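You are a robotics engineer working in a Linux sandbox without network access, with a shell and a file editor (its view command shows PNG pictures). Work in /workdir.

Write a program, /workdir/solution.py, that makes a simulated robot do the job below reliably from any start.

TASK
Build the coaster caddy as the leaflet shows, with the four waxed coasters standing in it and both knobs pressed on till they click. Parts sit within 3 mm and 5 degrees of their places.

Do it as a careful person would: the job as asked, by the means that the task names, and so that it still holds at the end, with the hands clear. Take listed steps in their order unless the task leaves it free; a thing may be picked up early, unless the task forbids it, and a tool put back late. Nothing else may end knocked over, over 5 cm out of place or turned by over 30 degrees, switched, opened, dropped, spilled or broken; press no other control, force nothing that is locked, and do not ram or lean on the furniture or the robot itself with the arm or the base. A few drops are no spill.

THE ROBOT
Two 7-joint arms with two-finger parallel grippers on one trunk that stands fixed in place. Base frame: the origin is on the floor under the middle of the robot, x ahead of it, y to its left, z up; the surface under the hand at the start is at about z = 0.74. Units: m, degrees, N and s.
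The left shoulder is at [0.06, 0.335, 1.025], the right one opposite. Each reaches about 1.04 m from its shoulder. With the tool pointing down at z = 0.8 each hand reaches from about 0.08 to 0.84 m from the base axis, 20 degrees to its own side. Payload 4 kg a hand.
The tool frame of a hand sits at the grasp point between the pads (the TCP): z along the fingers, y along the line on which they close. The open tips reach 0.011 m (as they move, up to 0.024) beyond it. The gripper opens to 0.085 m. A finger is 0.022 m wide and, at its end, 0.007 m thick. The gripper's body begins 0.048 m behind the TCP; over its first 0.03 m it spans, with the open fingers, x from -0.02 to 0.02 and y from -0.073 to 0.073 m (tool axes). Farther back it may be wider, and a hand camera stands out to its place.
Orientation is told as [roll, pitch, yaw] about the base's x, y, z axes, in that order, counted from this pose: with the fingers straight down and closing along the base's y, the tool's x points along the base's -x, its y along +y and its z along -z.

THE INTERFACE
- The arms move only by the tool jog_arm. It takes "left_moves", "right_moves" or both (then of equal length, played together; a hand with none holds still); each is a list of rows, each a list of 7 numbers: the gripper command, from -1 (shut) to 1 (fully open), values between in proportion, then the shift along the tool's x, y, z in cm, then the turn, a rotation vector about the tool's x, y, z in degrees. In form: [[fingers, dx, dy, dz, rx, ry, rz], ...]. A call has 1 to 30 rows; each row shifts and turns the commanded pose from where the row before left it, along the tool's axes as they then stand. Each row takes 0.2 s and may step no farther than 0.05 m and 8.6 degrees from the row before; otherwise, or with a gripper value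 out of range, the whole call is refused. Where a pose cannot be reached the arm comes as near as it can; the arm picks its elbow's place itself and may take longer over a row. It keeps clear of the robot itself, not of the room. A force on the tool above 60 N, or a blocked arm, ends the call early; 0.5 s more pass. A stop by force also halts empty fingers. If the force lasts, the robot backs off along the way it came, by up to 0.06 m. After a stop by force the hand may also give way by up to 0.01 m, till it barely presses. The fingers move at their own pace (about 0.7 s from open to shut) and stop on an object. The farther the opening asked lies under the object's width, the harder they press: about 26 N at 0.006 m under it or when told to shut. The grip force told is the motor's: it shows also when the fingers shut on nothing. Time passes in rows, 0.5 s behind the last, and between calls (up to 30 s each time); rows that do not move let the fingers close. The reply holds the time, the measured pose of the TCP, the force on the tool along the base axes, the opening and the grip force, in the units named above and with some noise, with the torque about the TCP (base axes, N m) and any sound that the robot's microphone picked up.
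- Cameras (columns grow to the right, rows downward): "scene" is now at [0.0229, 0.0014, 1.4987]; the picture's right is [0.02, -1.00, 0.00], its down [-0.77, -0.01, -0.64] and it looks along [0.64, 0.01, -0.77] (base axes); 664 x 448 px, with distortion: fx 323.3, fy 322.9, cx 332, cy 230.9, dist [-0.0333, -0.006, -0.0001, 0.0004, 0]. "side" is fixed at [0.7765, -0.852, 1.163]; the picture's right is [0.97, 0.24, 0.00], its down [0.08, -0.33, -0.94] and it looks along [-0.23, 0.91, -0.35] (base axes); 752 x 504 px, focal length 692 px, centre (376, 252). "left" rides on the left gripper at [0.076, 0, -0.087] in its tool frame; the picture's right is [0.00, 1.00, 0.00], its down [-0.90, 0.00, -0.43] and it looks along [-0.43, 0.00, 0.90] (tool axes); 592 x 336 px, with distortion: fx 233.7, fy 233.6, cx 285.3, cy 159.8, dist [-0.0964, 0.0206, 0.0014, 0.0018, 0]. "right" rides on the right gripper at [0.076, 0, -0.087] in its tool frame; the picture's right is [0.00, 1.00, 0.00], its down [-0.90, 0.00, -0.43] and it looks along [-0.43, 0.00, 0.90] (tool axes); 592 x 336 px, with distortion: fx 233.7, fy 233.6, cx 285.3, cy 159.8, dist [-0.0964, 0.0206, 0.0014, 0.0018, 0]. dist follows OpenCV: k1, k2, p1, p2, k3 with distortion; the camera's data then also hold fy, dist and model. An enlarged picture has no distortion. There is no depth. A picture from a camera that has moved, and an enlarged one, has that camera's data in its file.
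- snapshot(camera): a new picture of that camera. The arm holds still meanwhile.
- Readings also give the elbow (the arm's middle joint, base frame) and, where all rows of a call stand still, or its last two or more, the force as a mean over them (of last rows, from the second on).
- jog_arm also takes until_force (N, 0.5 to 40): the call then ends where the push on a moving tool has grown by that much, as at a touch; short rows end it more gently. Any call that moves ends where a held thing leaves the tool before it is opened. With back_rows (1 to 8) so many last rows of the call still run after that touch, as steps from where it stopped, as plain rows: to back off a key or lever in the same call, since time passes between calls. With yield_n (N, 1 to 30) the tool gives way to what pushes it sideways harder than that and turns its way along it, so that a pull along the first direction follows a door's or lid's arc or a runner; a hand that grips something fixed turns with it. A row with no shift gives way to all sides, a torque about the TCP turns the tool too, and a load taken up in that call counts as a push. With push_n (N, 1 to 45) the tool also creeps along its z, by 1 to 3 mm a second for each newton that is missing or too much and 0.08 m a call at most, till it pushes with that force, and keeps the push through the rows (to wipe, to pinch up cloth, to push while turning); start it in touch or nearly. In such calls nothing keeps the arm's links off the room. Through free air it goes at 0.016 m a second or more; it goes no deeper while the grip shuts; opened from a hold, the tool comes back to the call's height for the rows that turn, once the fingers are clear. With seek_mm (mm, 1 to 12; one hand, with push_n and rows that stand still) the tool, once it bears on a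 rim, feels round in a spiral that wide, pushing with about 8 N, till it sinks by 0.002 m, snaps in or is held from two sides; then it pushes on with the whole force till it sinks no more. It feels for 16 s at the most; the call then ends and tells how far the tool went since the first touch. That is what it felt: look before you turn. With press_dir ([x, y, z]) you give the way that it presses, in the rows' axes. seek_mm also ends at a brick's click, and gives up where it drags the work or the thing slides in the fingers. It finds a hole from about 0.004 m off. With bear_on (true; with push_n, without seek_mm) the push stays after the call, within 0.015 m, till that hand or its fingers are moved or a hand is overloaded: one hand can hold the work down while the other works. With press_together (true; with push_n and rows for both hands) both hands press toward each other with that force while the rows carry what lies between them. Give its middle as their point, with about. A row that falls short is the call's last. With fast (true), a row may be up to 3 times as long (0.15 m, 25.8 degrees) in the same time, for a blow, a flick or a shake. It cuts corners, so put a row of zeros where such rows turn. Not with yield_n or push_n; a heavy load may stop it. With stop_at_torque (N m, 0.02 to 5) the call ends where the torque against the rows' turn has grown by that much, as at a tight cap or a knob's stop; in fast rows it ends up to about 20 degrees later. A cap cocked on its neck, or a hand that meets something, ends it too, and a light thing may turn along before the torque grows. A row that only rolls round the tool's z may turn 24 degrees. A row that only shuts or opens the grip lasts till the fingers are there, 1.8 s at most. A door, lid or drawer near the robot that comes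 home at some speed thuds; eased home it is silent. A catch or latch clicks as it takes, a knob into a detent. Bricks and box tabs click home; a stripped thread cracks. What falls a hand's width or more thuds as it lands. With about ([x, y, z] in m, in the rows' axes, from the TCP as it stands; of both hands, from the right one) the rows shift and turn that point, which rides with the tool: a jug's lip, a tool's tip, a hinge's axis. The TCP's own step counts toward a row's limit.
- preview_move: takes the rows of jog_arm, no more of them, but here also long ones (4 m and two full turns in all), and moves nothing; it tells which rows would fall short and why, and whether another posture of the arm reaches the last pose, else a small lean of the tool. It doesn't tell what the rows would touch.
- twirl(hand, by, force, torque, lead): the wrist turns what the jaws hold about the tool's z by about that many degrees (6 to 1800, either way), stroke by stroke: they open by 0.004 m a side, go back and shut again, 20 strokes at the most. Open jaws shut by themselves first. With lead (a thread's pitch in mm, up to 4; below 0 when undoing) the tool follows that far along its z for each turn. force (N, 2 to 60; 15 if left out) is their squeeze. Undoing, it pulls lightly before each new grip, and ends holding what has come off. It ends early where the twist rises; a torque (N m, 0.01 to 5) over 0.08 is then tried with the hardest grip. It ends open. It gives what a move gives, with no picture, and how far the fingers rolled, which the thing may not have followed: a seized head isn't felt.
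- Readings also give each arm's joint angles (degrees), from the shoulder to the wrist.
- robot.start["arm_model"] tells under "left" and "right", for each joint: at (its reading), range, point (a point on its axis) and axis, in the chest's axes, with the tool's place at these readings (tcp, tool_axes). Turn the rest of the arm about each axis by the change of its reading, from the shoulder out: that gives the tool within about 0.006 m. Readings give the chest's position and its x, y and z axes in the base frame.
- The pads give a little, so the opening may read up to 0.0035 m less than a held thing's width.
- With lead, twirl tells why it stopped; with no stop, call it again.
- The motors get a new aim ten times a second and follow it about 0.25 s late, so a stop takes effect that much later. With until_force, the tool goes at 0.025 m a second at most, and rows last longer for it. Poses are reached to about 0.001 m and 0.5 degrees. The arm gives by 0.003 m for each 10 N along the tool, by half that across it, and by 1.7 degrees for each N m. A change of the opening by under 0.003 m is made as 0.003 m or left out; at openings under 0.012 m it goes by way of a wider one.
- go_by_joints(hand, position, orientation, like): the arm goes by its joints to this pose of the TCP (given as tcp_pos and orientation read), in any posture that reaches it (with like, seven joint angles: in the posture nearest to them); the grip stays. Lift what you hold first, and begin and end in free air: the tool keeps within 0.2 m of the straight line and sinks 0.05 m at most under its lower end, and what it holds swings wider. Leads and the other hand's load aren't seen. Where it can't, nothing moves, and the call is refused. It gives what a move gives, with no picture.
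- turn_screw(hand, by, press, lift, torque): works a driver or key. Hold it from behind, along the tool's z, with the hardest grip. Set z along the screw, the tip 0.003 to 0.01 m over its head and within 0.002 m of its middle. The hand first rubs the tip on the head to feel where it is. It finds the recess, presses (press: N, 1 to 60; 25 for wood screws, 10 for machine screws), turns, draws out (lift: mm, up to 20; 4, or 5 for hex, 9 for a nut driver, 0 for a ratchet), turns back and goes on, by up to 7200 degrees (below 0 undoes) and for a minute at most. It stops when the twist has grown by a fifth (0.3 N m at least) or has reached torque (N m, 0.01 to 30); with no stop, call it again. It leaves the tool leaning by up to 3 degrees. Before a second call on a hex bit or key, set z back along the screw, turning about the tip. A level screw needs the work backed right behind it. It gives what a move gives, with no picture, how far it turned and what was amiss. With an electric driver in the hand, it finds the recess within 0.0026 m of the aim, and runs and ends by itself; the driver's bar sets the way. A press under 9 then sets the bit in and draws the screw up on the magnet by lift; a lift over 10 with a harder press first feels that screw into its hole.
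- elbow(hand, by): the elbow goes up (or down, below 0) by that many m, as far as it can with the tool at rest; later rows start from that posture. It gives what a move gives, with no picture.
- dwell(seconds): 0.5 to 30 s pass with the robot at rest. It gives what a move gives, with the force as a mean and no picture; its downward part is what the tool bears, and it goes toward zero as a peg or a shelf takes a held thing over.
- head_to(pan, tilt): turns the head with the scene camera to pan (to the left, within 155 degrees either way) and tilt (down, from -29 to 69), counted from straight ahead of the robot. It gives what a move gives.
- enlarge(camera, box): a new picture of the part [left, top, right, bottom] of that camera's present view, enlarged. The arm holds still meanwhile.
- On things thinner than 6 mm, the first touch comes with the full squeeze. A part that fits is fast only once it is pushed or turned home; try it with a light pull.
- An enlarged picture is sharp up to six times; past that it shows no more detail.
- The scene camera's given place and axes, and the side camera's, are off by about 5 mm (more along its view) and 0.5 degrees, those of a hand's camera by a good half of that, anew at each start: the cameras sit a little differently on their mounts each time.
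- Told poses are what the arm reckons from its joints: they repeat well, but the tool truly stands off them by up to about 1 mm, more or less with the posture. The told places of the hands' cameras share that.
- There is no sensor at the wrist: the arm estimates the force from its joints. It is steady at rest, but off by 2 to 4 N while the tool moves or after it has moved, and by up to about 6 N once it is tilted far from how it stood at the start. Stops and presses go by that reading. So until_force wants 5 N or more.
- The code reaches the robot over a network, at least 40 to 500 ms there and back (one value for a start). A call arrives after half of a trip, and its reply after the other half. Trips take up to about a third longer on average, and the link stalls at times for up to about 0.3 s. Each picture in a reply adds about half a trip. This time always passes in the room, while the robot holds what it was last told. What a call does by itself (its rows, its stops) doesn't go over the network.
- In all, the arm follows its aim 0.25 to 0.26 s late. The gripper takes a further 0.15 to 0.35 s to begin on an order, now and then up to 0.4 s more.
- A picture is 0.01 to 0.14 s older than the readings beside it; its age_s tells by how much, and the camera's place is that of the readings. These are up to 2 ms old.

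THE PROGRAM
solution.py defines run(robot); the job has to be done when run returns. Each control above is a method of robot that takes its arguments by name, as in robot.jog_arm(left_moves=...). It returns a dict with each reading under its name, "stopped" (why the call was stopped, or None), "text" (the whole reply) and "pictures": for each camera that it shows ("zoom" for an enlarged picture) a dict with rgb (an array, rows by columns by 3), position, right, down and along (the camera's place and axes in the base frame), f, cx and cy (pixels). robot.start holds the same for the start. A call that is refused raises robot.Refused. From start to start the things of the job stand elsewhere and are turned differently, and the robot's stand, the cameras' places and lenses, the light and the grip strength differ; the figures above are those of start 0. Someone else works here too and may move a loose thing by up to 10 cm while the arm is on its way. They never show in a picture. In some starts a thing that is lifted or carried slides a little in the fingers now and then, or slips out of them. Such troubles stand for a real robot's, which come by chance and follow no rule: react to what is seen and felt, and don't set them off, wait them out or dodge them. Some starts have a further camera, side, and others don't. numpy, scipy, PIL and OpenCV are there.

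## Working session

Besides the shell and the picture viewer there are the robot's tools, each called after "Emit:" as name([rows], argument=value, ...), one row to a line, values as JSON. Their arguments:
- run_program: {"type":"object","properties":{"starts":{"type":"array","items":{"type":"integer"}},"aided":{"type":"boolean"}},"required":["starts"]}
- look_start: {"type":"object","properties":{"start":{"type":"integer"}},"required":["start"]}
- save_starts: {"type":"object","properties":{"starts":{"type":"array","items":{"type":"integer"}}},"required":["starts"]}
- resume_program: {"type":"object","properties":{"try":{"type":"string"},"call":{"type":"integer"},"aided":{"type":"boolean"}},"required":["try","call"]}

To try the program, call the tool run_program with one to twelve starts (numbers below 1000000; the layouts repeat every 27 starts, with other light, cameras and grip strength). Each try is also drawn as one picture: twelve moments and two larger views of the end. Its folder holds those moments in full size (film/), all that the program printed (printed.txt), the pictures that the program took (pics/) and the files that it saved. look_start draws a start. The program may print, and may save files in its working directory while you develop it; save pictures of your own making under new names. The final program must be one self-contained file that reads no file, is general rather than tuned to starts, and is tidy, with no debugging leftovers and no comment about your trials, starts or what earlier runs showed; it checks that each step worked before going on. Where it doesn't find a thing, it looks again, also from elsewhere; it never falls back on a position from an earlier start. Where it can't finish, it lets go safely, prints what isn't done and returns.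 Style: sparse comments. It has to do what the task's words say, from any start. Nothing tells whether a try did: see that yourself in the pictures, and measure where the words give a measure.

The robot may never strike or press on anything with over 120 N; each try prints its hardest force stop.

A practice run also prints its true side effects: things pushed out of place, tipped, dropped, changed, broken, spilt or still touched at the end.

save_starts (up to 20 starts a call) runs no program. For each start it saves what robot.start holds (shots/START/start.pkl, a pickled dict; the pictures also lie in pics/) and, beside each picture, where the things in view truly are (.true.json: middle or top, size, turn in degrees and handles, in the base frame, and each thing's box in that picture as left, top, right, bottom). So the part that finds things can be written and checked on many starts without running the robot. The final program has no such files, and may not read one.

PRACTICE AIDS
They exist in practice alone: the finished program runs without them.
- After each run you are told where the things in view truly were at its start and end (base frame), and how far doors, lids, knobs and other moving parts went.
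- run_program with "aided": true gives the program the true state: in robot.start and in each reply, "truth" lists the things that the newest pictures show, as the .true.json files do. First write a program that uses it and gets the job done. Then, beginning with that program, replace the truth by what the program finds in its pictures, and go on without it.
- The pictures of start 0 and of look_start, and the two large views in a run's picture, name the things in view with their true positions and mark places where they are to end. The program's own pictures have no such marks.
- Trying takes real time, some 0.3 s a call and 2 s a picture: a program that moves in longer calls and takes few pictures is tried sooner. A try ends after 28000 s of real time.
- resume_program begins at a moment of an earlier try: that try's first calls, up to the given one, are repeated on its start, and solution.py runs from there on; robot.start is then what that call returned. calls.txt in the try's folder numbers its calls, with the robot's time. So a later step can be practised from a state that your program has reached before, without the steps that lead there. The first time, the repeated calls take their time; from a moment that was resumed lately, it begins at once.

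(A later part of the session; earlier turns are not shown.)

```bash
cd /workdir && sed -n 55,155p dev/p2_vision.py; cat dev/p3_arm.py
```

```text
    def hidden(self, points, screens):
        hidden = np.zeros(len(points), bool)
        for solid in self.hand.solids + screens.solids:
            hidden |= solid.hides(points, self.eye)
        return hidden

    def visible(self, shape, screens):
        """The marks of a placed shape that this camera sees, moved onto their bevels."""
        m = shape.marks
        view = self.eye - m["at"]
        f1, f2 = (m["n1"] * view).sum(1), (m["n2"] * view).sum(1)
        outline = f1 * f2 < 0
        keep = outline | ((f1 > 0) & (f2 > 0) & ~m["smooth"])
        keep &= self.inside(self.project(m["at"])) & (abs((unit(view) * m["along"]).sum(1)) < 0.97)
        m, f1, f2, outline = m[keep], f1[keep], f2[keep], outline[keep]
        blocked = self.hidden(m["at"] + (m["n1"] + m["n2"]) * 0.0004, screens + shape)
        back = np.where(outline, np.where((f1 > 0) == (f1 + f2 > 0), 1.0, 0.0), 0.5)[:, None]
        m["at"] -= m["bevel"][:, None] * (back * m["n1"] + (1 - back) * m["n2"])
        return m[~blocked]

    def normals(self, marks):
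        """The marks' pixels, and the directions along and across their edges there."""
        pixels = self.project(marks["at"])
        along = (self.project(marks["at"] + marks["along"] * MM) - pixels)
        return pixels, along, unit(along)[:, ::-1] * [1, -1]

    def edges_near(self, marks, reach):
        """Offsets (pixels) and strengths of the tone changes across each mark."""
        pixels, along, across = self.normals(marks)
        offsets = np.arange(-reach - 1.5, reach + 1.6, 0.5)
        line = pixels[:, None] + offsets[:, None] * across[:, None]
        rgb = sum(sample(self.rgb, line + k * along[:, None]) for k in (-1.0, -0.5, 0.0, 0.5, 1.0)) / 5
        tones = tones_of(rgb)
        change = norm(tones[:, 2:] - tones[:, :-2])
        slope = change * (rgb[:, 2:] + rgb[:, :-2]).mean(-1)
        left, mid, right = slope[:, :-2], slope[:, 1:-1], slope[:, 2:]
        peak = (mid > left) & (mid >= right)
        exact = offsets[2:-2] + 0.25 * (left - right) / np.minimum(left - 2 * mid + right, -1e-9)
        return across, np.where(peak, exact, 0.0), np.where(peak, change[:, 1:-1], 0.0)

    @cached_property
    def edges(self):
        """How clearly an edge of each of eight directions runs through each pixel."""
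        gx, gy = (cv2.Sobel(self.tones, cv2.CV_32F, *d, scale=0.125) for d in ((1, 0), (0, 1)))
        xx, xy, yy = (gx * gx).sum(2), (gx * gy).sum(2), (gy * gy).sum(2)
        energy = xx + yy + 1e-9
        clear = energy / (energy + 0.035 ** 2)
        return np.array([clear * ((xx * np.cos(a) ** 2 + 2 * xy * np.cos(a) * np.sin(a) + yy * np.sin(a) ** 2) / energy) ** 4
                         for a in np.arange(8) * np.pi / 8], np.float32)

    def depth(self, shape):
        """How far ahead each pixel meets the hand or this shape."""
        rays = self.rays(np.indices(self.size).T.reshape(-1, 2)).reshape(*self.size[::-1], 3)
        depth = np.full(rays.shape[:2], 9.0, np.float32)
        for solid in self.hand.solids + shape.solids:
            near = self.without(np.ones_like(depth), Shape([solid]), False) == 0
            slope = rays[near] @ solid.planes[:, :3].T
            enter = np.where(slope < -1e-6, (solid.planes[:, :3] @ self.eye + solid.planes[:, 3]) / -np.minimum(slope, -1e-6), 0)
            depth[near] = np.minimum(depth[near], enter.max(1))
        return depth

    @cached_property
    def woods(self):
        """How much each pixel looks like pale wood or walnut, judged against the green bench."""
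        pixels = self.project(BENCH)
        tones = sample(self.tones, pixels[None, self.inside(pixels)])[0]
        tones = tones[tones[:, 0] > np.percentile(tones[:, 0], 30)]
        bench = np.median(tones[tones[:, 1] <= np.percentile(tones[:, 1], 15)], 0)
        red, yellow = (self.tones[..., 1] - bench[1]) / 2, self.tones[..., 2] - bench[2]
        overexposed = ramp(self.rgb[..., 0], 250, 258)
        wood = np.maximum(ramp(red, 0.15, 0.25), overexposed) * ramp(yellow, 0.0, 0.1) * ramp(red, 0.85, 0.7)
        return {"pale": wood * ramp(red - yellow, 0.22, 0.14) * ramp(yellow, 1.1, 0.9),
                "walnut": wood * ramp(red - yellow, 0.1, 0.18) * ramp(red, 0.28, 0.38)}

    def without(self, image, shape, hand=True):
        image = image.copy()
        for solid in self.hand.solids * hand + shape.solids:
            ahead = solid.wire[self.pixel_size(solid.wire) > 2e-5]
            if len(ahead) > 2:
                cv2.fillConvexPoly(image, cv2.convexHull(self.project(ahead).clip(-3000, 3000).astype(np.int32)), 0)
        return image


def ramp(values, zero, one):
    return np.clip((values - zero) / (one - zero), 0, 1).astype(np.float32)


def widened(layers, blur):
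    disc = cv2.getStructuringElement(cv2.MORPH_ELLIPSE, (2 * int(round(blur / 2)) + 1,) * 2)
    return np.array([cv2.GaussianBlur(cv2.dilate(layer, disc), (0, 0), blur / 2) for layer in layers])


def direction_of(x, y):
    return np.rint(np.arctan2(y, x) * np.float32(8 / np.pi)).astype(np.int32) & 7


def sample(image, pixels):
    parts = np.array_split(pixels.astype(np.float32), len(pixels) // 30000 + 1)
    return np.concatenate([cv2.remap(image, p[..., 0], p[..., 1], cv2.INTER_LINEAR, borderMode=cv2.BORDER_REPLICATE) for p in parts])




# ---------------------------------------------------------------- the arms

CAMERA = camera_pose((0.076, 0, -0.087), (0, 1, 0), (-0.903, 0, -0.43), (-0.43, 0, 0.903))
OPEN = 0.085
TIP = 0.024
UPPER_ARM, FOREARM = 0.421, 0.314
STRIDE = 0.01
SLACK = spread(0.7, 0.7, 0.7, 0.3, 0.3, 0.3)  # between the commanded and the reached pose


def tool(p, yaw, lean=0.0):
    """A tool pose; a lean above 0 tips the wrist toward the camera's side."""
    return pose(p, yaw, -lean) @ DOWN


def wrist(T):
    return T[:3, 3] - 0.31 * T[:3, 2]


def drawn_back(T, by):
    """The tool lifted so that the pads stay in their planes."""
    return shifted(T, by * unit(UP - T[:3, 1] * T[2, 1]))


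def touching(T, point, way):
    """The tool, turned as T, where its shut fingers meet a point when they come this way."""
    corner = apply(T, (np.clip(0.1 * way @ T[:3, 0], -0.008, 0.008), 0, TIP - 0.003))
    return shifted(T, point - corner - 0.003 * way)


def swing_and_yaw(T):
    swing = turning(-UP, T[:3, 2])
    return untwist(swing)[3:], heading(inverse(swing) @ T)


def line(A, B, step, turn=7.0):
    """The poses on the straight way from A to B, without A."""
    distance, angle = gap(A, B)
    count = int(max(1, np.ceil(distance / step), np.ceil(angle / turn)))
    v = untwist(inverse(A) @ B)
    return [A @ twist(v * k / count) for k in range(1, count + 1)]


def paced(poses, step):
    """The same way in even steps, without its first pose."""
    effort = np.cumsum([0.0] + [max(d / step, a / 7.0, 1e-6) for d, a in map(gap, poses, poses[1:])])
    at = np.interp(np.linspace(0, effort[-1], int(effort[-1]) + 2)[1:], effort, np.arange(len(poses)))
    below = np.minimum(at.astype(int), len(poses) - 2)
    return [poses[i] @ twist(untwist(inverse(poses[i]) @ poses[i + 1]) * (s - i)) for i, s in zip(below, at)]


def rows_along(start, path, command):
    """Rows count to two decimals, so each makes up for the rounding of those before it."""
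    rows, units = [], np.repeat((0.01, np.pi / 180), 3)
    for T in path:
        row = (untwist(inverse(start) @ T) / units).round(2)
        start = start @ twist(row * units)
        rows.append([command] + row.tolist())
    return rows


class Relief:
    """A height map of obstacles round a level frame, each with its margin to the sides."""
    CELL, HALF, OVER = 0.002, 400, 0.018

    def __init__(self, frame, off_bench, *groups):
        self.frame, self.off_bench = frame, off_bench
        self.top = np.zeros((2 * self.HALF,) * 2, np.float32)
        for shape, margin in groups:
            top = np.zeros_like(self.top)
            for solid in shape.solids:
                inside = np.zeros(top.shape, np.uint8)
                cv2.fillConvexPoly(inside, cv2.convexHull(self.cells(solid.wire)[:, ::-1].astype(np.int32)), 1)
                i, j = np.nonzero(inside)
                under = apply(frame, np.c_[i - self.HALF, j - self.HALF, 0 * i] * self.CELL)[:, :2]
                roof = solid.planes[solid.planes[:, 2] > 0.05]
                top[i, j] = np.maximum(top[i, j], (-(under @ roof[:, :2].T + roof[:, 3]) / roof[:, 2]).min(1))
            disc = cv2.getStructuringElement(cv2.MORPH_ELLIPSE, (2 * round(margin / self.CELL) + 1,) * 2)
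            self.top = np.maximum(self.top, cv2.dilate(top, disc))

    def cells(self, points):
        return np.round(apply(inverse(self.frame), points)[..., :2] / self.CELL).astype(int) + self.HALF

    def levels(self, points, places):
        """How high these points must be lifted to pass over it, when shifted to each of a grid of places."""
        points = points[np.argsort(points[:, 2])]
        cells = self.cells(points + places[0, 0])
        skip = round(STRIDE / self.CELL)
        rows, columns = (skip * np.arange(n) for n in places.shape[:2])
        level = np.zeros(places.shape[:2])
        for n in np.unique(cells // (2, 2), axis=0, return_index=True)[1]:
            strip = self.top.take(cells[n, 0] + rows, 0, mode="clip").take(cells[n, 1] + columns, 1, mode="clip")
            level = np.maximum(level, strip - points[n, 2])
        return level + self.OVER


class Arm:
    def __init__(self, robot, side):
        self.robot, self.side = robot, side
        self.sign = 1 if side == "left" else -1
        self.shoulder = np.array([0.06, 0.335 * self.sign, 1.025])
        self.rest = tool((0.13, 0.75 * self.sign, 1.08), 130 * self.sign)
        self.home = tool((0.47, 0.22 * self.sign, 1.14), 150 * self.sign)
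        self.command, self.stuck = 1.0, False
        self.camera, self.camera_match = CAMERA, 0.0
        self.note(robot.start)
        self.aim = self.T

    def note(self, reply):
        roll, pitch, yaw = reply[self.side + "_orientation"]
        self.T = pose(reply[self.side + "_tcp_pos"], yaw, pitch, roll) @ DOWN
        self.width = reply[self.side + "_gripper_width"]
        self.force = np.array(reply[self.side + "_force"])
        self.joints = reply[self.side + "_joint angles"]
        self.reply = reply

    def azimuth(self, T):
        x, y, _ = wrist(T) - self.shoulder
        return np.degrees(np.arctan2(y, x))

    def winding(self, T, about=165):
        """The tool's yaw against the arm's own direction; the wrist turns through 0 to 360."""
        turn = self.sign * (swing_and_yaw(T)[1] - self.azimuth(T))
        return about + wrap(turn - about)

    def strain(self, T):
        """0 well within reach, 1 at its limit."""
        reach = wrist(T) - self.shoulder
        distance, turn = norm(reach), self.winding(T)
        bend = np.arccos(np.clip((distance ** 2 + FOREARM ** 2 - UPPER_ARM ** 2) / (2 * distance * FOREARM), -1, 1))
        rise = np.arcsin(reach[2] / distance) - bend
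        fold = np.degrees(np.arccos(np.r_[unit(reach[:2]) * np.cos(rise), np.sin(rise)] @ T[:3, 2]))
        return max(0.0, (distance - 0.67) / 0.055, (0.34 - distance) / 0.07, (10 - turn) / 28, (turn - 310) / 40,
                   (fold - 98) / 16, (25 - fold) / 25, (0.22 - norm(wrist(T)[:2])) / 0.12)

    def lifting_strain(self, T):
        return max(self.strain(T), self.strain(raised(T, 0.08)))

    def turns(self, A, B, shares, from_here, loaded=True):
        """Orientations between those of A and B, the way that the wrist can turn. A load stays upright."""
        turn_a = self.winding(A, 180 - self.joints[6]) if from_here else self.winding(A)
        yaws = self.azimuth(A) + self.sign * turn_a, self.azimuth(B) + self.sign * self.winding(B)
        turns = []
        for s in shares:
            yaw = yaws[0] + s * (yaws[1] - yaws[0])
            a, b = (apply(pose(yaw=loaded * (yaw - own)), swing_and_yaw(T)[0]) for T, own in zip((A, B), yaws))
            turns.append(twist(np.r_[0, 0, 0, a + s * (b - a)]) @ tool((0, 0, 0), yaw))
        return turns

    def sweep(self, A, B):
        """The poses from A to B, round the shoulder."""
        ends = np.array([wrist(A), wrist(B)]) - self.shoulder
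        shares = np.linspace(0, 1, 25)
        places = ends[0] + np.outer(shares, ends[1] - ends[0])
        places[:, :2] = unit(places[:, :2]) * np.maximum(norm(places[:, :2]), min(0.32, *norm(ends[:, :2])))[:, None]
        turns = self.turns(A, B, shares, True, False)
        return paced([shifted(R, p + self.shoulder - wrist(R)) for R, p in zip(turns, places)], 0.035)

    def lowest_way(self, A, B, hand, load, relief, from_here):
        """The way from A to over B that keeps a load low over a relief, and over the bench.

        Returns its poses, how many of them lead up to its last roomy place, and its cost.
        """
        fine = self.turns(A, B, np.linspace(0, 1, 9), from_here)
        turns = self.turns(A, B, np.linspace(0, 1, int(8 * gap(*fine[:2])[1] / 7) + 2), from_here)
        frame = pose((*B[:2, 3], 0), heading(relief.frame))
        start = apply(inverse(frame), A[:3, 3])[:2] / STRIDE
        first = np.floor(np.minimum(start, 0)).astype(int) - 22
        size = np.ceil(np.maximum(start, 0)).astype(int) + 23 - first
        places = apply(frame, np.pad((np.moveaxis(np.indices(size), 0, -1) + first) * STRIDE, ((0, 0), (0, 0), (0, 1))))
        level = np.array([relief.levels(apply(R, (hand + load).points()), places) for R in turns])
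        level[1:-1] = ndimage.maximum_filter(level, (1, 3, 3))[1:-1]
        roomy = ndimage.maximum_filter(level, (1, 3, 3))
        reach = np.array([norm(places + z[..., None] * UP + wrist(R) - self.shoulder) for R, z in zip(turns, level)])
        brink = np.array([relief.off_bench(places + apply(R, load.middle())) for R in turns]) + 0.06
        toll = 1 + ((level + roomy) / 2 - level.min()) / 0.03
        toll += (np.maximum(abs(reach - 0.51) - 0.15, 0) / 0.02) ** 2 + (np.maximum(brink, 0) / 0.02) ** 2
        index = np.arange(level.size).reshape(level.shape)
        links = []
        for move in product((0, 1), (-1, 0, 1), (-1, 0, 1)):
            here, there = (tuple(slice(max(m, 0), n + min(m, 0)) for m, n in zip(way, level.shape)) for way in (-np.array(move), move))
            cost = STRIDE * norm(np.array(move)) * (toll[here] + toll[there]) / 2 + abs(level[here] - level[there])
            links += [np.c_[cost.ravel(), index[there].ravel(), index[here].ravel()]] if any(move) else []
        cost, there, here = np.vstack(links).T
        graph = sparse.csr_matrix((cost, (there.astype(int), here.astype(int))), (level.size,) * 2)
        left, onward = sparse.csgraph.dijkstra(graph, indices=index[(-1, *-first)], return_predecessors=True)
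        i, j = np.floor(start).astype(int) - first
        nodes = [min(index[0, i:i + 2, j:j + 2].ravel(), key=lambda node: left[node] + level.flat[node])]
        while onward[nodes[-1]] >= 0:
            nodes.append(onward[nodes[-1]])
        k, i, j = np.unravel_index(nodes, level.shape)
        need = ndimage.maximum_filter1d(level[k, i, j], 3)
        need[0], need[-1] = max(need[0], A[2, 3]), max(need[-1], B[2, 3])
        count = np.arange(len(nodes))
        z = (need - 0.012 * abs(count[:, None] - count)).max(1)
        way = [shifted(turns[k[n]], places[i[n], j[n]] + z[n] * UP) for n in count]
        rise = line(A, raised(A, z[0] - A[2, 3]), 0.006)
        return rise + way, len(rise) + max(count[roomy[k, i, j] < z + 0.002], default=0) + 1, left[nodes[0]]

    def can_follow(self, path):
        pieces = np.array_split(np.arange(len(path)), min(len(path), 29))
        path = [path[max(piece, key=lambda i: self.strain(path[i]))] for piece in pieces] + path[-1:]
        try:
            reply = self.robot.preview_move(**{self.side + "_moves": rows_along(self.aim, path, self.command)})
        except self.robot.Refused:
            return False
        return "fall short" not in reply["text"]

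    def jog(self, path, **options):
        """One call. Its rows count from the commanded pose, which is followed here as aim."""
        self.note(self.robot.jog_arm(**{self.side + "_moves": rows_along(self.aim, path, self.command)}, **options))
        lag = untwist(inverse(self.T) @ path[-1])
        if "row's line" in self.reply["text"]:
            way = [T for A, B in zip([self.aim] + path, path) for T in line(A, B, 0.0003)]
            self.aim = min(way, key=lambda T: norm(T[:3, 3] - self.T[:3, 3]))
        elif self.reply["stopped"] or norm(lag[:3]) > 0.004:
            self.aim = self.T
        elif "until_force" in options or gap(self.aim, path[-1])[0] < 0.001:
            self.aim = path[-1]
        else:
            self.aim = self.T @ twist(np.clip(0.7 * lag, -SLACK, SLACK))
        return self.reply["stopped"]

    def follow(self, path, **options):
        """Goes through these poses; returns why it stopped early, or None."""
        for first in range(0, len(path), 27):
            chunk = path[first:first + 27]
            chunk = (line(self.aim, chunk[0], 0.048, 8.3) + chunk[1:])[:30]
            stopped = self.jog(chunk, **options)
            self.stuck = "out of reach" in self.reply["text"]
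            if stopped or self.stuck:
                return stopped or "the pose is out of reach"
        return None

    def tangled(self):
        return self.stuck or self.joints[1] < -12 or abs(self.joints[2]) > 90

    def go_home(self):
        self.note(self.robot.go_by_joints(hand=self.side, position=self.home[:3, 3].tolist(), orientation=[0, 0, 150 * self.sign],
                                          like=[15, 16, 0, 72, 0, 92, 15]))
        self.aim, self.stuck = self.T, False

    def grip(self, opening):
        self.command = float(np.clip(2 * opening / OPEN - 1, -1, 1))
        self.jog([self.aim] * 2)

    def look(self):
        self.note(self.robot.dwell(seconds=0.5))
        data = self.robot.snapshot(camera=self.side)["pictures"][self.side]
        self.calibrate(data)
        return Picture(data, self.T @ self.camera, finger_shape(self.width).moved(self.T))

    def calibrate(self, data):
        """Finds how the camera sits on the hand from the open pads, till they have shown clearly."""
        if self.width < OPEN - 0.001 or self.camera_match > 0.8:
            return
        pads, picture = draw_pads().moved(inverse(CAMERA)), Picture(data, pose())
        for shift in product((0, -0.004, 0.004), (0, -0.004, 0.004), (0, -0.007, 0.007)):
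            found = fit([picture], Guess(pads, pose(shift), spread(2.2, 2.2, 6, 0.17, 0.17, 0.17)), reach=0.003)
            if found.match > self.camera_match:
                self.camera, self.camera_match = CAMERA @ inverse(found.T), found.match
```

```bash
cd /workdir && cat dev/p4_kit.py
```

```text
# ---------------------------------------------------------------- the steps of the leaflet

@dataclass(eq=False)
class Grip:
    cost: float
    width: float
    T: np.ndarray  # the tool in the frame of the held part
    rock: np.ndarray = field(default_factory=pose)  # how the part tips as the fingers close
    down: np.ndarray = field(default_factory=pose)  # how the part is turned when it is set down
    play: float = 0.016  # the fingers come this much wider


class Drag(Grip):
    """Finger tips set on a part's top, to slide it over the bench."""


class Roll(Grip):
    """One finger tip on a flat part's top and the other on its near side, to turn it up about its far bottom edge."""
    STEEP = 73  # from here on its foot no longer skids
    SINK = 0.0025

    def __init__(self, shape, quarter, face, shift, finger):
        _, thick, length = np.ptp(shape.points(), axis=0)
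        self.edge = pose(shape.middle(), pitch=quarter) @ pose(yaw=face) @ pose((shift * MM, -thick / 2, -length / 2))
        self.near, top = np.array([(0, 0.36 * thick, length), (0, thick, 0.2 * length)])
        width = norm(self.near - top)
        tips = pose((self.near + top) / 2, roll=90 + np.degrees(np.arcsin(0.64 * thick / width)))
        super().__init__(abs(shift) / 60, width, self.edge @ tips @ pose((0, 0, -finger_length(width)), finger), play=0.002)

    def way(self, T):
        """The tool's poses that stand up a part lying at T, and where it then stands."""
        edge = T @ self.edge
        slope = np.degrees(np.arctan2(edge[2, 2], edge[2, 1]))

        def turned(angle):  # at first it is pushed along too, which keeps it against the near finger
            ahead = np.cross(UP, edge[:3, 0]) * np.interp(angle - slope, (0, 30), (0, 0.009))
            return shifted(edge @ pose(roll=slope - angle), ahead)

        way = [raised(turned(a) @ inverse(self.edge) @ self.T, -self.SINK) for a in np.linspace(slope, self.STEEP, 20)]
        way += [shifted(way[-1], apply(turned(a), self.near) - apply(turned(self.STEEP), self.near)) for a in (78, 82, 86, 91)]
        return way, turned(90) @ inverse(self.edge)


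@dataclass(eq=False)
class Kind:
    name: str
    wood: str
    seats: list  # on the base
    hover: float  # this far over its seat it is still free
    gates: dict  # heights over the seat (mm) where it may catch, with its play there in x and y (mm)
    grips: list
    spare_grips: list = field(default_factory=list)  # to move it when it has fallen over or lies in a tight place
    rolls: list = field(default_factory=list)
    turns: tuple = (0, 180)
    tilts: tuple = (0,)
    way_in: tuple = ((0, 0, 0),)  # at a height (mm): its shift (mm) and its slope toward the leading end
    rest: float = 0.0  # it is let go this far over its seat; heights count from there
    slide: float = 6.0  # it still goes in after sliding this far in the fingers (mm)

    @property
    def shape(self):
        return SHAPES[self.name]


def grip_at(width, x, z, yaw, lean, roll=0, best=0, cost=0.0):
    """The grip with the middle of the finger tips at x, z (mm) of a part."""
    T = pose(yaw=yaw) @ tool((x * MM, 0, z * MM), 0, lean)
    rock = pose((0, 0, 0.011), roll=roll) @ pose((0, 0, -0.011))
    return Grip(cost + abs(lean - best) / 40 + 0.3 * (lean < 0) + abs(roll) / 10, width * MM, shifted(T, -TIP * T[:3, 2]), rock)


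def sine(angle):
    return np.sin(np.radians(angle))


def low_grips(width, floor, yaws, shifts=(0,), rolls=(0,), leans=(0, 12, 24, 36, -12, -24, -36)):
    return [grip_at(width, x + 3 * sine(lean), floor + 8 * abs(sine(lean)) + 12 * abs(sine(roll)), yaw, lean, roll, cost=abs(x) / 60)
            for yaw, x, roll, lean in product(yaws, shifts, rolls, leans)]


def side_grips(width, places):
    return [grip_at(width, side * x, z, yaw, side * lean, best=side * 45)
            for (x, z, lean), side, yaw in product(places, (1, -1), (90, 270))]


def lying(grips, *ways):
    """The same grips from above on a part that lies in these ways."""
    return [replace(grip, T=inverse(way) @ grip.T, down=way) for way in ways for grip in grips]


def rolls_of(name, quarters, shifts):
    return [Roll(SHAPES[name], *choice) for choice in product(quarters, (0, 180), shifts, (0, 180))]


END = Kind("end piece", "pale", [pose((x * MM, 0, 0), 90) for x in (-66, 66)], 0.030, {13.5: (0.9, 0.7)},
           [grip_at(12, 20 * sine(lean), 99, yaw, lean) for yaw in (0, 180) for lean in (0, 12, 22, 32, -12, -22, -32)],
           side_grips(30, [(-4.5, 115, 30), (-2.8, 117, 45), (-0.5, 122, 60), (2, 124, 75), (4.5, 124, 88)]))
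# A rail is laid in the slots a little to one end, then pushed along till its notches drop.
RAIL = Kind("rail", "walnut", [pose((0, y * MM, 0.016)) for y in (-55, 55)], 0.030, {12.5: (9, 0.6)},
            low_grips(10, 5, (0, 180), (0, -25, 25), (0, -9, 9, -18, 18)),
            lying(low_grips(22, 2, (0, 180), (0, -40, 40), (0, -9, 9)), *(pose((0, s * 0.011, 0.005), roll=s * 90) for s in (1, -1))),
            rolls_of("rail", (0,), (0, -35, 35)), way_in=((0, 4, 0),), rest=0.008)
# A coaster's gripped corner goes in first and leans on the groove's end, so that the far corner clears.
COASTER = Kind("coaster", "pale", [pose((x * MM, 0, -0.014), 90) for x in (-39, -13, 13, 39)], 0.070,
               {56: (2.0, 9), 18: (1.8, 0.45), 11.5: (1.5, 0.6)},
               [grip_at(15, x, 80, yaw, lean, best=20) for yaw in (0, 180)
                for x, lean in ((-33, 30), (-35, 20), (-36, 10), (0, 0), (33, -30), (35, -20))],
               lying([grip_at(15, x, 81, yaw, lean, cost=0.3) for yaw in (0, 180) for x, lean in
                      ((0, 0), (-25, 0), (25, 0), (-35, 20), (35, -20), (-34, 45), (34, -45))],
                     *(pose((0, 0, 0.0475), pitch=a) @ pose((0, 0, -0.0475)) for a in (0, 90, 180, 270))),
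               rolls_of("coaster", (0, 90, 180, 270), (0, -20, 20)),
               tilts=(0, -2, 2), way_in=((4, 1.6, 0), (11.6, 2.4, 5), (14, -1.2, 5), (24, -1.2, 5), (48, 0.5, 5)), slide=2.0)
BAR = Kind("handle bar", "walnut", [pose((0, 0, 0.132))], 0.040, {22: (1.0, 1.0)}, low_grips(26, 2.5, (0, 180), (0, -25, 25)))
KNOB = Kind("knob", "walnut", [pose((x * MM, 0, 0.144)) for x in (-66, 66)], 0.034, {10: (0.8, 0.8)},
            low_grips(20, 4, range(0, 360, 30)),
            side_grips(20, [(0, 9.5, 45), (2, 11, 60)]) + low_grips(20, 7, range(0, 360, 10), (-5, 5), leans=(0, 6, -6)),
            turns=tuple(range(0, 360, 30)), slide=3.5)
STEPS = [END, RAIL, COASTER, BAR, KNOB]
LOW_THINGS = slab(rectangle(-100, 1400, -900, 900), 700, TABLE / MM + 12)
HOLDERS = {"rack": (COASTER, [pose((0, y * MM, -0.015)) for y in (-69, -23, 23, 69)]),
           "stand": (END, [pose((0, y * MM, 0)) for y in (-32, 32)])}


@dataclass(eq=False)
class Part:
    kind: Kind
    T: np.ndarray
    rough: bool = True
    stray: bool = False  # no longer as it was laid out
    slides: int = 0

    def placed(self):
        return self.kind.shape.moved(self.T)

    def middle(self):
        return apply(self.T, self.kind.shape.middle())

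    def drags(self):
        axis = abs(self.T[2, :3]).argmax()
        normal, thick = self.T[:3, axis] * np.sign(self.T[2, axis]), np.ptp(self.kind.shape.points(), axis=0)[axis]
        top, placed = self.middle() + normal * thick / 2, self.placed()
        flat = pose(top) @ turning(normal, UP) @ pose(-top) @ self.T
        for opening, yaw, lean in product((0.07, 0.03, 0.0), range(0, 360, 15), (0, 20)):
            T = tool(top, heading(flat) + yaw, lean) @ pose((0, 0, -finger_length(opening)))
            tips = top + np.outer((1, -1), T[:3, 1]) * (opening / 2 + 0.003) - 0.003 * UP
            if thick < 0.03 and normal[2] > 0.75 and placed.distance(tips).max() < 0:
                yield Drag(lean / 40 - 15 * opening, opening, inverse(flat) @ T, inverse(self.T) @ flat, flat, 0.0)


def settled(kind, T):
    """A found pose, turned the most upright among like ones, and squared up if it lies on something level."""
    middle = pose(kind.shape.middle())
    alike = {COASTER: [pose(pitch=a) for a in (0, 90, 180, 270)], BAR: [pose(), pose(roll=180)],
             KNOB: [pose(yaw=a) for a in range(360)]}.get(kind, [pose()])
    C = max((T @ middle @ R for R in alike), key=lambda C: C[2, 2] + 0.01 * C[2, 1])
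    axis = np.abs(C[2, :3]).argmax()
    squared = shifted(turning(C[:3, axis] * np.sign(C[2, axis]), UP) @ shifted(C, -C[:3, 3]), C[:3, 3]) @ inverse(middle)
    if kind.shape.apart(squared, C @ inverse(middle)) < 0.0035:
        for level in (TABLE, TABLE + 0.02, TABLE + 0.0055):
            drop = level - apply(squared, kind.shape.points())[:, 2].min()
            if abs(drop) < 0.003:
                return raised(squared, drop)
    return C @ inverse(middle)


class Bench:
    """What is known of the things on the bench."""

    def __init__(self):
        self.base = None
        self.rough = {"base", "rack", "stand"}
        self.fixed = {}
        self.row = None  # the frame of the line of holders
        self.keep_off = Shape()
        self.unsure = Shape()  # where a lost part may be
        self.loose = []
        self.fitted = []  # parts with their poses on the base

    def caddy(self, wood=None):
        parts = total(part.placed() for part in self.fitted if wood in (None, part.kind.wood))
        return parts if wood == "walnut" else SHAPES["base"] + parts

    def free_seats(self, kind):
        taken = [part.T for part in self.fitted if part.kind is kind]
        return [S for S in kind.seats if all(gap(S, T)[0] > 0.005 for T in taken)]

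    def loose_ones(self, kind):
        return [part for part in self.loose if part.kind is kind]

    def missing(self, kind):
        return len(self.free_seats(kind)) - len(self.loose_ones(kind))

    def things(self, *without):
        """The shapes of all that is known, but for those parts and names."""
        shapes = [SHAPES[name].moved(T) for name, T in self.fixed.items() if name not in without]
        shapes += [part.placed() for part in self.loose if part not in without]
        if self.base is not None and "base" not in without:
            shapes.append(self.caddy().moved(self.base))
        return total(shapes)

    def obstacles(self):
        return self.things() + self.keep_off + self.unsure + LOW_THINGS

    def off_bench(self, points):
        """How far these points lie outside the part of the bench that belongs to this job."""
        u, v, _ = np.moveaxis(apply(inverse(self.row), points), -1, 0)
        return np.max([-0.535 - u, u - 0.22, -0.235 - v, v - 0.25], 0)

    def relief(self, *without):
        exact = [name for name in ("base", "rack", "stand") if name not in self.rough]
        racked = [part for part in self.loose if part.kind.wood == "pale" and not part.rough]
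        others = [item for item in (*self.fixed, "base", *self.loose) if item not in exact + racked]
        return Relief(pose((*self.base[:2, 3], 0), heading(self.base)), self.off_bench, (self.things(*others, *without), 0.007),
                      (self.things(*exact, *racked, *without) + self.keep_off + LOW_THINGS, 0.02))

    def room(self, T, opening, *without):
        """How much room the hand has at T and on its way up, told up to 12 mm."""
        hands = [hand_shape(opening).moved(drawn_back(T, z)) for z in (0, 0.015, 0.035, 0.06, 0.1, 0.15)]
        if hands[0].points()[:, 2].min() < TABLE:
            return -1.0
        things = self.things(*without)
        return min(min(clearance(hand, things, 0.012), 0.008 + 0.3 * clearance(hand, self.keep_off, 0.014)) for hand in hands)

    # -------- from the head's picture

    def lay_out(self, picture):
        """Finds the base, the holders with their parts, and the leaflet."""
        self.base, self.fixed, self.loose = None, {}, []
        if not self.find_base(picture):
            return False
        for name, (kind, slots) in HOLDERS.items():
            body = total(kind.shape.moved(S) for S in slots)
            found = detect(picture, SHAPES[name] + body, kind.wood, pose((0, 0, TABLE + 0.02)), self.things(), body)
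            if not found:
                return False
            self.fixed[name] = found.T
            self.loose += [Part(kind, found.T @ S) for S in slots]
        along = self.fixed["stand"][:3, 3] - self.fixed["rack"][:3, 3]
        for part in self.loose:
            if part.T[:3, 1] @ along > 0:  # the cork faces away from the stand
                part.T = part.T @ pose(yaw=180)
        self.row = row = pose((*self.fixed["stand"][:2, 3], TABLE), np.degrees(np.arctan2(along[1], along[0])))
        self.fixed["leaflet"] = search(picture, SHAPES["leaflet"], row @ pose((-0.225, 0.103, 0)), 0.09, 6,
                                       self.things(), 0.004)[1]
        # Beyond the stand are the hoses, valves and sign of another job; behind the bench is a wall.
        zones = [(165, 500, -220, 50, 16), (160, 500, 50, 200, 130), (190, 500, 160, 200, 420), (-600, 500, 320, 360, 600)]
        self.keep_off = total(slab(rectangle(*zone[:4]), 0, zone[4]) for zone in zones).moved(row)
        return True

    def find_base(self, picture):
        found = detect(picture, self.caddy(), "pale", pose((0, 0, TABLE + 0.02)), self.things("base"), SHAPES["base"],
                       360 if self.fitted else 180)
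        if found and self.base is not None and not self.fitted and gap(found.T, self.base)[1] > 90:
            found.T = found.T @ pose(yaw=180)
        if found:
            self.base = found.T
        return bool(found)

    def find_loose(self, picture, rough, kinds=(BAR, RAIL, KNOB)):
        for kind in kinds:
            for _ in range(self.missing(kind)):
                found = detect(picture, kind.shape, kind.wood, pose((0, 0, TABLE)), self.things(), turn=6 if kind is KNOB else 180)
                if not found:
                    break
                self.loose.append(Part(kind, found.T, rough))

    def unexplained(self, picture, kind):
        """The two places where the most of this kind's wood shows though nothing known is there."""
        places = BENCH[self.off_bench(BENCH) < 0]
        known = 1 - picture.without(np.ones(picture.size[::-1], np.float32), self.things())
        size = int(0.02 / picture.pixel_size(self.base[:3, 3])) | 1
        image = cv2.blur(picture.woods[kind.wood] * (1 - cv2.dilate(known, np.ones((size, size)))), (size, size))
        scores, found = likeness(picture, image, 0.01 * UP[None], places), []
        while len(found) < 2 and scores.max() > 0.1:
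            found.append(places[scores.argmax()] + 0.02 * UP)
            scores[norm(places - found[-1]) < 0.12] = 0
        return found

    # -------- from the hands' pictures

    def check_base(self, picture, screens=Shape()):
        """Follows the caddy; False if it should show there and doesn't."""
        screens = screens + self.things("base")
        if len(picture.visible(self.caddy().moved(self.base), screens)) < 80:
            return True
        for span in (0.025,) if "base" in self.rough else (0.0, 0.025):
            found = refit(picture, self.caddy(), self.base, screens, span, 6)
            if found.support > 0.5:
                self.base = found.T
                self.rough.discard("base")
                return True
        return self.find_base(picture)

    def check_holders(self, picture):
        for name, (kind, _) in HOLDERS.items():
            T = self.fixed[name]
            parts = [part for part in self.loose_ones(kind) if part.rough]
            shape = SHAPES[name] + total(part.placed() for part in parts).moved(inverse(T))
            screens = self.things(name, *parts)
            if name in self.rough and len(picture.visible(shape.moved(T), screens)) > 150:
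                found = refit(picture, shape, T, screens, 0.022, 4)
                if found.support > 0.5:
                    self.fixed[name] = found.T
                    self.rough.discard(name)
                    for part in parts:
                        part.T, part.rough = found.T @ inverse(T) @ part.T, False

    def check_part(self, picture, part):
        screens = self.things(part)
        tries = [refit(picture, part.kind.shape, part.T, screens, span, 0 if part.kind is KNOB else 8) for span in (0.0, 0.025)]
        found = max(tries, key=lambda guess: guess.match)
        if found.seen > 8 and found.support * wood_share(picture, found.placed(), part.kind.wood, screens) > 0.42:
            part.T, part.rough = found.T, False
            return True
        return False

    def update(self, picture, wanted=None):
        """Follows all that the picture shows well, and drops what is no longer there."""
        self.check_holders(picture)
        base_seen = self.check_base(picture)
        for part in list(self.loose):
            if part is wanted or (part.kind.wood == "walnut" and shown(picture, part.placed(), self.things(part)) > 0.8):
                if not self.check_part(picture, part):
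                    self.loose.remove(part)
        self.find_loose(picture, False)
        return base_seen

    def resting_poses(self, kind, spot, count=120000):
        """Many ways in which a part might have come to rest near a spot."""
        angles = RANDOM.uniform(-180, 180, (count, 3))
        level = RANDOM.random((count, 2)) < 0.6
        angles[:, :2] = np.where(level, np.round(angles[:, :2] / 90) * 90, angles[:, :2])
        angles[:, 1] *= np.where(RANDOM.random(count) < 0.8, 0.15 * ~level[:, 1], 1.0)
        poses = np.tile(np.eye(4), (count, 1, 1))
        poses[:, :3, :3] = Rotation.from_euler("xyz", angles, degrees=True).as_matrix()
        poses[:, :2, 3] = spot[:2] + RANDOM.normal(0, 0.06, (count, 2)) - (poses[:, :2, :3] @ kind.shape.middle())
        ground = Relief(pose(spot), self.off_bench, (self.things(), 0))
        lifts = []
        for point in RANDOM.permutation(kind.shape.marks["at"])[:60]:
            at = poses[:, :3, :3] @ point + poses[:, :3, 3]
            lifts.append(np.maximum(ground.top[(*ground.cells(at).T,)], TABLE) - at[:, 2])
        poses[:, 2, 3] = np.max(lifts, 0)
        homes = [self.base @ S for S in self.free_seats(kind)]
        homes += [self.fixed[name] @ S for name, (held, slots) in HOLDERS.items() if held is kind for S in slots]
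        return np.array([*poses, *(raised(T, z) for T in homes for z in np.arange(0, 0.03, 0.004))])

    def find_stray(self, pictures, kind, spot):
        """Finds a part however it lies near this spot, and notes it as loose, or as fitted if it is in its seat."""
        other_wood = [part for part in self.loose if part.kind.wood != kind.wood]
        same_wood = self.things(*self.fixed, "base", *other_wood) + self.caddy(kind.wood).moved(self.base)
        found = locate(pictures, kind.shape, kind.wood, self.resting_poses(kind, spot), self.things(), same_wood)
        if found.score < 0.1:
            return False
        T = found.T
        if kind is COASTER:
            front, back = (0.3 if amount is None else amount for amount in engraving(pictures, T, self.things()))
            T = T @ pose(yaw=180 * (back > front))
        T, self.unsure = settled(kind, T), Shape()
        for S, turn in product(self.free_seats(kind), (0, 180)):
            seat = S @ pose(yaw=heading(inverse(self.base @ S) @ T) if kind is KNOB else turn)
            if kind.shape.apart(self.base @ seat, T) < 0.0035:
                self.fitted.append(Part(kind, seat))
                return True
        self.loose.append(Part(kind, T, False, True))
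        return True
```

```bash
cd /workdir && sed -n 1,340p dev/p5_job.py
```

```text
# ---------------------------------------------------------------- the job

class Odds:
    """Where an opening may lie (mm), judged by the touches that have missed it."""
    GRID = np.moveaxis(np.indices((71, 71)), 0, -1) * 0.2 - 7

    def __init__(self, about, play):
        self.about, self.play = about, np.array(play)
        self.chance = sum(share / size ** 2 * np.exp(-0.5 * (norm(self.GRID) / size) ** 2) for share, size in ((0.85, 0.9), (0.15, 2.4)))

    def missed(self, at):
        self.chance *= 1 - 0.9 * np.prod(ramp(abs(self.GRID + self.about - at) - self.play, 0.3, -0.3), -1)

    def best(self):
        hit = ndimage.gaussian_filter(ndimage.uniform_filter(self.chance, (self.play * 10).astype(int) | 1, mode="constant"), 2)
        return self.about + self.GRID[np.unravel_index((hit * (1 - 1e-3 * norm(self.GRID))).argmax(), hit.shape)]


@dataclass
class Plan:
    arm: Arm
    part: Part
    grip: Grip
    cost: float
    seat: np.ndarray = None  # the part on the base; None if it is only to be set down elsewhere
    put: np.ndarray = None  # the tool's pose as it sets it down
    tilt: float = 0.0
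    lead: float = 1.0  # the part's leading end
    G: np.ndarray = None  # the part in the tool frame, while it is held
    width: float = 0.0
    watch: Watch = None
    slid: bool = False

    def take(self):
        return self.part.T @ self.grip.rock @ self.grip.T

    def opening(self):
        return self.grip.width + self.grip.play

    def held(self):
        return self.arm.T @ self.G

    def squared(self):
        """The held part in the tool frame, as flat jaws leave it."""
        G = turning(self.G[:3, :3] @ self.grip.T[:3, 1], (0, 1, 0)) @ self.G
        G[:3, 3] = self.G[:3, 3] * (1, 0, 1)
        return G

    def load(self):
        """The part in the tool frame; if it has slid, in all the ways that it may hang."""
        shape = self.part.kind.shape.moved(inverse(self.grip.T) if self.G is None else self.G)
        if not self.slid:
            return shape
        pad, down = pose((0, 0, 0.014)), -UP @ self.arm.T[:3, :3]
        x, _, z = shape.middle() - pad[:3, 3]
        swing = 2 * wrap(np.degrees(np.arctan2(down[0], down[2]) - np.arctan2(x, z)))
        return total(shape.moved(pose(0.008 * down) @ pad @ pose(pitch=a) @ inverse(pad)) for a in np.linspace(0, swing, 5))

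    def way_in(self, height):
        """The part's pose in the frame of its seat, at this height."""
        heights, *values = np.transpose(self.part.kind.way_in)
        shift, slope = (self.lead * np.interp(height / MM, heights, v) for v in values)
        return pose((shift * MM, 0, height + self.part.kind.rest), 0, slope, self.tilt)


class Job:
    def __init__(self, robot):
        self.robot = robot
        self.failures = (Trouble, robot.Refused)
        self.arms = [Arm(robot, side) for side in ("left", "right")]
        self.bench = Bench()
        self.holding = None  # the plan of the part in a hand
        self.spot = None  # where the part in work was last known
        self.tried = []  # the arms and grips used since a part was last fitted

    # -------- moving

    def route(self, arm, B, margin=0.03):
        """A path for the open hand that rises no higher than it must and ends straight over B."""
        obstacles, hand = self.bench.obstacles(), hand_shape(OPEN)
        way = [arm.aim] + arm.sweep(arm.aim, B)
        need = []
        for T in way:
            while clearance(hand.moved(T), obstacles, margin) < margin:
                T = raised(T, 0.015)
            need.append(T[2, 3])
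        need = np.minimum(np.maximum.accumulate(need), np.maximum.accumulate(need[::-1])[::-1])
        way = [raised(T, z - T[2, 3]) for T, z in zip(way, ndimage.maximum_filter1d(need, 3))]
        return line(arm.aim, way[0], 0.02), paced(way, margin + 0.005)

    def make_way(self, arm):
        for other in self.arms:
            if other is not arm:
                self.park(other)
        self.untangle(arm)

    def untangle(self, arm):
        """Brings an arm that has wound up back to its usual posture, high over the bench."""
        if arm.tangled():
            reach = wrist(arm.aim) - arm.shoulder
            arm.follow([shifted(arm.aim, 0.04 * unit(UP + unit(reach * (1, 1, 0)) * np.sign(0.5 - norm(reach))))])
            for path in self.route(arm, arm.home):
                arm.follow(path)
            if arm.T[2, 3] < 1.06:
                raise Trouble(f"the {arm.side} arm is stuck")
            arm.go_home()

    def way_to(self, arm, B, onward=()):
        """A route to over B that the arm can follow, as well as these poses after it; or None."""
        for margin in (0.03, 0.012):
            rise, across = self.route(arm, B, margin)
            if arm.can_follow(rise + across + list(onward)):
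                return rise, across
        return None

    def can_travel(self, arm, B, onward=()):
        self.make_way(arm)
        return self.way_to(arm, B, onward) is not None

    def travel(self, arm, B, command=1.0):
        rise, across = self.way_to(arm, B) or self.route(arm, B)
        self.move(arm, rise)
        arm.command = command
        self.move(arm, across)

    def move(self, arm, path, **options):
        stopped = arm.follow(path, **options)
        self.check_hold()
        if stopped:
            raise Trouble(f"the {arm.side} hand was stopped: {stopped}")

    def park(self, arm):
        if gap(arm.T, arm.rest)[0] < 0.03:
            return
        if self.bench.row is None:
            up = raised(arm.aim, max(0.0, 1.08 - arm.T[2, 3]))
            self.move(arm, line(arm.aim, up, 0.03) + arm.sweep(up, arm.rest))
        else:
            self.untangle(arm)
            self.travel(arm, arm.rest)

    def check_hold(self):
        plan = self.holding
        if plan:
            self.spot = apply(plan.held(), plan.part.kind.shape.middle())
            if plan.arm.width < plan.grip.width - 0.005:
                self.holding = None
                raise Trouble(f"the {plan.part.kind.name} slipped out")
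            if plan.part.kind is END and plan.arm.width < plan.width - 0.002:
                plan.G, plan.width, plan.slid = inverse(plan.arm.T) @ raised(plan.held(), -0.04), plan.arm.width, True
                raise Trouble("the end piece slid down to its peg")

    # -------- looking

    def overview(self, pan=-8, tilt=56):
        for arm in self.arms:
            self.park(arm)
        self.robot.head_to(pan=pan, tilt=tilt)
        whole = Picture(self.robot.snapshot(camera="scene")["pictures"]["scene"])
        corners = whole.project(np.array([(0.18, 0.38, TABLE), (0.18, -0.6, TABLE), (0.8, 0.45, 1.03), (0.95, -0.5, 1.0)]))
        box = np.clip([corners.min(0), corners.max(0)], 0, whole.size).astype(int).ravel().tolist()
        return Picture(self.robot.enlarge(camera="scene", box=box)["pictures"]["zoom"])

    def survey(self):
        for arm in self.arms:
            arm.calibrate(self.robot.start["pictures"][arm.side])
        for pan, tilt in ((-8, 56), (5, 50), (-20, 62)):
            picture = self.overview(pan, tilt)
            if self.bench.lay_out(picture):
                self.bench.find_loose(picture, True)
                return
        raise Trouble("the kit wasn't found")

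    def look_round(self, spot):
        """Pictures of a spot from four sides."""
        arm = self.arms[int(spot[1] < 0.03)]
        things, obstacles = self.bench.things(), self.bench.obstacles()
        near = spot + 0.02 * (np.indices((3, 3, 2)).reshape(3, -1).T - (1, 1, 0))
        near = near[things.distance(near) > 0]
        views = []
        for yaw, lean in product(np.arange(0, 360, 30) + RANDOM.uniform(0, 30), (0, 15, 30)):
            for back in np.arange(0.11, 0.33, 0.03):
                T = tool(spot, yaw, lean) @ pose((0, 0, -back))
                if clearance(hand_shape(OPEN).moved(T), obstacles) >= 0.03:
                    eye = apply(T, CAMERA[:3, 3])
                    hidden = np.any([solid.hides(near, eye) for solid in things.solids], 0).sum() / 18
                    views.append((2 * arm.strain(T) ** 2 + 3 * back + 2 * hidden - lean / 100 + RANDOM.uniform(0, 0.2), T, unit(eye - spot)))
                    break
        pictures, sides = [], []
        while views and len(pictures) < 4:
            alike = [max([np.exp(-(norm(side - other) / 0.6) ** 2) for other in sides], default=0) for _, _, side in views]
            _, T, side = views.pop(np.argmin([view[0] + 2 * a for view, a in zip(views, alike)]))
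            if self.can_travel(arm, T):
                self.travel(arm, T)
                pictures.append(arm.look())
                sides.append(side)
        return pictures

    def look_near(self, kind, spot):
        self.bench.unsure = column(spot, 0.12, spot[2] + kind.shape.reach())
        pictures = self.look_round(np.r_[spot[:2], min(spot[2], TABLE + 0.05)])
        if not all([self.bench.check_base(picture) for picture in pictures]):
            self.look_for_base()
        return len(pictures) > 1 and self.bench.find_stray(pictures, kind, spot)

    def look_for(self, kind):
        """Looks for a missing part: where it was last, then all over the bench, then at the caddy."""
        if self.spot is None or not self.look_near(kind, self.spot):
            picture, before = self.overview(), self.bench.missing(kind)
            self.bench.find_loose(picture, True)
            if self.bench.missing(kind) == before:
                spots = self.bench.unexplained(picture, kind) + [self.bench.base[:3, 3] + 0.03 * UP]
                if not any(self.look_near(kind, spot) for spot in spots):
                    raise Trouble(f"the {kind.name} wasn't found")
        self.spot = None

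    def look_for_base(self):
        if not self.bench.find_base(self.overview()):
            raise Trouble("the base wasn't found")
        self.bench.rough.add("base")

    def sight(self, plan):
        """Checks the held part and measures it against the caddy, in one picture."""
        arm, part = plan.arm, plan.part
        picture = arm.look()
        self.check_hold()
        if part.slides < 3 and plan.watch.slid(picture, part.kind.slide):
            plan.slid, part.slides = True, part.slides + 1
            raise Trouble(f"the {part.kind.name} slid in the fingers")
        held = Guess(part.kind.shape.moved(plan.G), arm.T, spread(0, 0.4, 0, 0.3, 0, 0.3))
        plan.G = inverse(arm.T) @ fit([picture], held, self.bench.things(), 0.002).T @ plan.G
        if not self.bench.check_base(picture, part.kind.shape.moved(plan.held())):
            raise Trouble("the caddy isn't where it was")

    # -------- planning

    def seat_choices(self, kind):
        seats = self.bench.free_seats(kind)
        done = [part.T for part in self.bench.fitted if part.kind is kind]
        if kind is COASTER:  # along the row, all facing one way
            seats = [min(seats, key=lambda S: min(gap(S, T)[0] for T in done))] if done else [seats[0], seats[-1]]
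        far = max(seats, key=lambda S: gap(self.bench.base @ S, self.bench.fixed["stand"])[0])
        for S, turn, tilt in product(seats, kind.turns, kind.tilts):
            seat = S @ pose(yaw=turn)
            if not (kind is COASTER and done and gap(seat, done[0])[1] > 90):
                yield seat, tilt, 1.0 * (kind is END and S is not far) + abs(tilt) / 20

    def goal(self, plan):
        """The tool's pose with the part in its seat."""
        return self.bench.base @ plan.seat @ pose(roll=plan.tilt) @ plan.grip.T

    def takes(self, part, grips):
        for arm, grip in product(self.arms, grips):
            plan = Plan(arm, part, grip, grip.cost)
            T = plan.take()
            if arm.lifting_strain(T) <= 1.1 and T[2, 2] < -0.35:
                plan.cost += 0.7 * self.tried.count((arm, grip))
                plan.cost += arm.lifting_strain(T) ** 2 + gap(arm.T, T)[0] / 2 + abs(arm.winding(T) - 180 + arm.joints[6]) / 900
                yield plan

    def roomy(self, plans):
        """The cheapest of these plans that leave the hand room, with the cost of their tightness."""
        rooms, best = {}, []
        for plan in sorted(plans, key=lambda plan: plan.cost):
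            if len(best) >= 6 and plan.cost > sorted(p.cost for p in best)[5]:
                break
            if plan.grip not in rooms:
                rooms[plan.grip] = self.bench.room(plan.take(), plan.opening(), plan.part)
            if rooms[plan.grip] > 0.0005:
                room = 0.012 if plan.seat is None else self.bench.room(self.goal(plan), plan.grip.width + 0.004, plan.part)
                plan.cost += 3 * (1 - rooms[plan.grip] / 0.012) ** 2 + 3 * (1 - room / 0.012) ** 2
                best += [plan] if room > -0.004 else []
        return sorted(best, key=lambda plan: plan.cost)

    def plans(self, part):
        """The ways to fit this part."""
        found = []
        for start, (seat, tilt, cost) in product(self.takes(part, part.kind.grips), self.seat_choices(part.kind)):
            plan, arm = replace(start, seat=seat, tilt=tilt, lead=np.sign(start.grip.T[0, 3] + 1e-6)), start.arm
            put = self.goal(plan)
            strain = arm.lifting_strain(put)
            plan.cost += cost + strain ** 2 + abs(arm.winding(put) - arm.winding(plan.take())) / 600
            found += [plan] if strain <= 1.1 else []
        return self.roomy(found)

    def carry_way(self, plan, A, B):
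        return plan.arm.lowest_way(A, B, hand_shape(plan.grip.width), plan.load(), self.bench.relief(plan.part), plan.G is not None)

    def seat_plan(self, parts):
        routed = []
        for plan in sorted((plan for part in parts for plan in self.plans(part)), key=lambda plan: plan.cost)[:12]:
            if len(routed) >= 3 and plan.cost + 0.3 > min(other.cost for other, _ in routed):
                break
            on, _, toll = self.carry_way(plan, plan.take(), raised(self.goal(plan), plan.part.kind.hover + plan.part.kind.rest))
            plan.cost += 2 * max(map(plan.arm.strain, on)) ** 2 + toll / 3
            routed.append((plan, on))
        for plan, on in sorted(routed, key=lambda pair: pair[0].cost):
            if self.can_travel(plan.arm, drawn_back(plan.take(), 0.06), [plan.take()] + on + [self.goal(plan)]):
                return plan
        return None

    def rolls(self, part):
        """The ways to stand this part up where it lies."""
        bench, found = self.bench, []
        things = bench.things(part) + bench.keep_off
        for plan in self.takes(part, part.kind.rolls):
            edge = part.T @ plan.grip.edge
            if abs(edge[2, 0]) > 0.1 or edge[2, 3] > TABLE + 0.004:
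                continue
            way, stood = plan.grip.way(part.T)
            stood = part.kind.shape.moved(stood)
            strain = max(map(plan.arm.lifting_strain, way[3::4]))
            if strain < 1 and bench.off_bench(stood.points()).max() < -0.01 and clearance(stood, things) > 0.004:
                room = min(clearance(hand_shape(plan.opening()).moved(T), things, 0.015) for T in [plan.take()] + way[3::4])
                plan.cost += 2 * strain ** 2 + 3 * (1 - room / 0.015) ** 2
                found += [plan] if room > 0.001 else []
        return found

    def roll_plan(self, parts):
        for plan in sorted((plan for part in parts for plan in self.rolls(part)), key=lambda plan: plan.cost)[:10]:
            way = plan.grip.way(plan.part.T)[0]
            if self.can_travel(plan.arm, drawn_back(plan.take(), 0.06), way + [raised(way[-1], 0.12)]):
                return plan
        return None

    def usable(self, part, T):
        """Whether the part could be fitted, or at least stood up, if it lay at T."""
        before, part.T = part.T, settled(part.kind, T)
        if part.T[2, 2] > 0.9:
            found = self.plans(part)
        else:
            found = self.rolls(part) or self.roomy(self.takes(part, [grip for grip in part.kind.spare_grips if grip.down[2, 2] > 0.9]))
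        part.T = before
        return bool(found)

    def drag_way(self, plan, B):
        """The tool's level way to over B, or None if the part or the hand would meet something."""
        A, shares = plan.take(), np.linspace(0, 1, 17)
```

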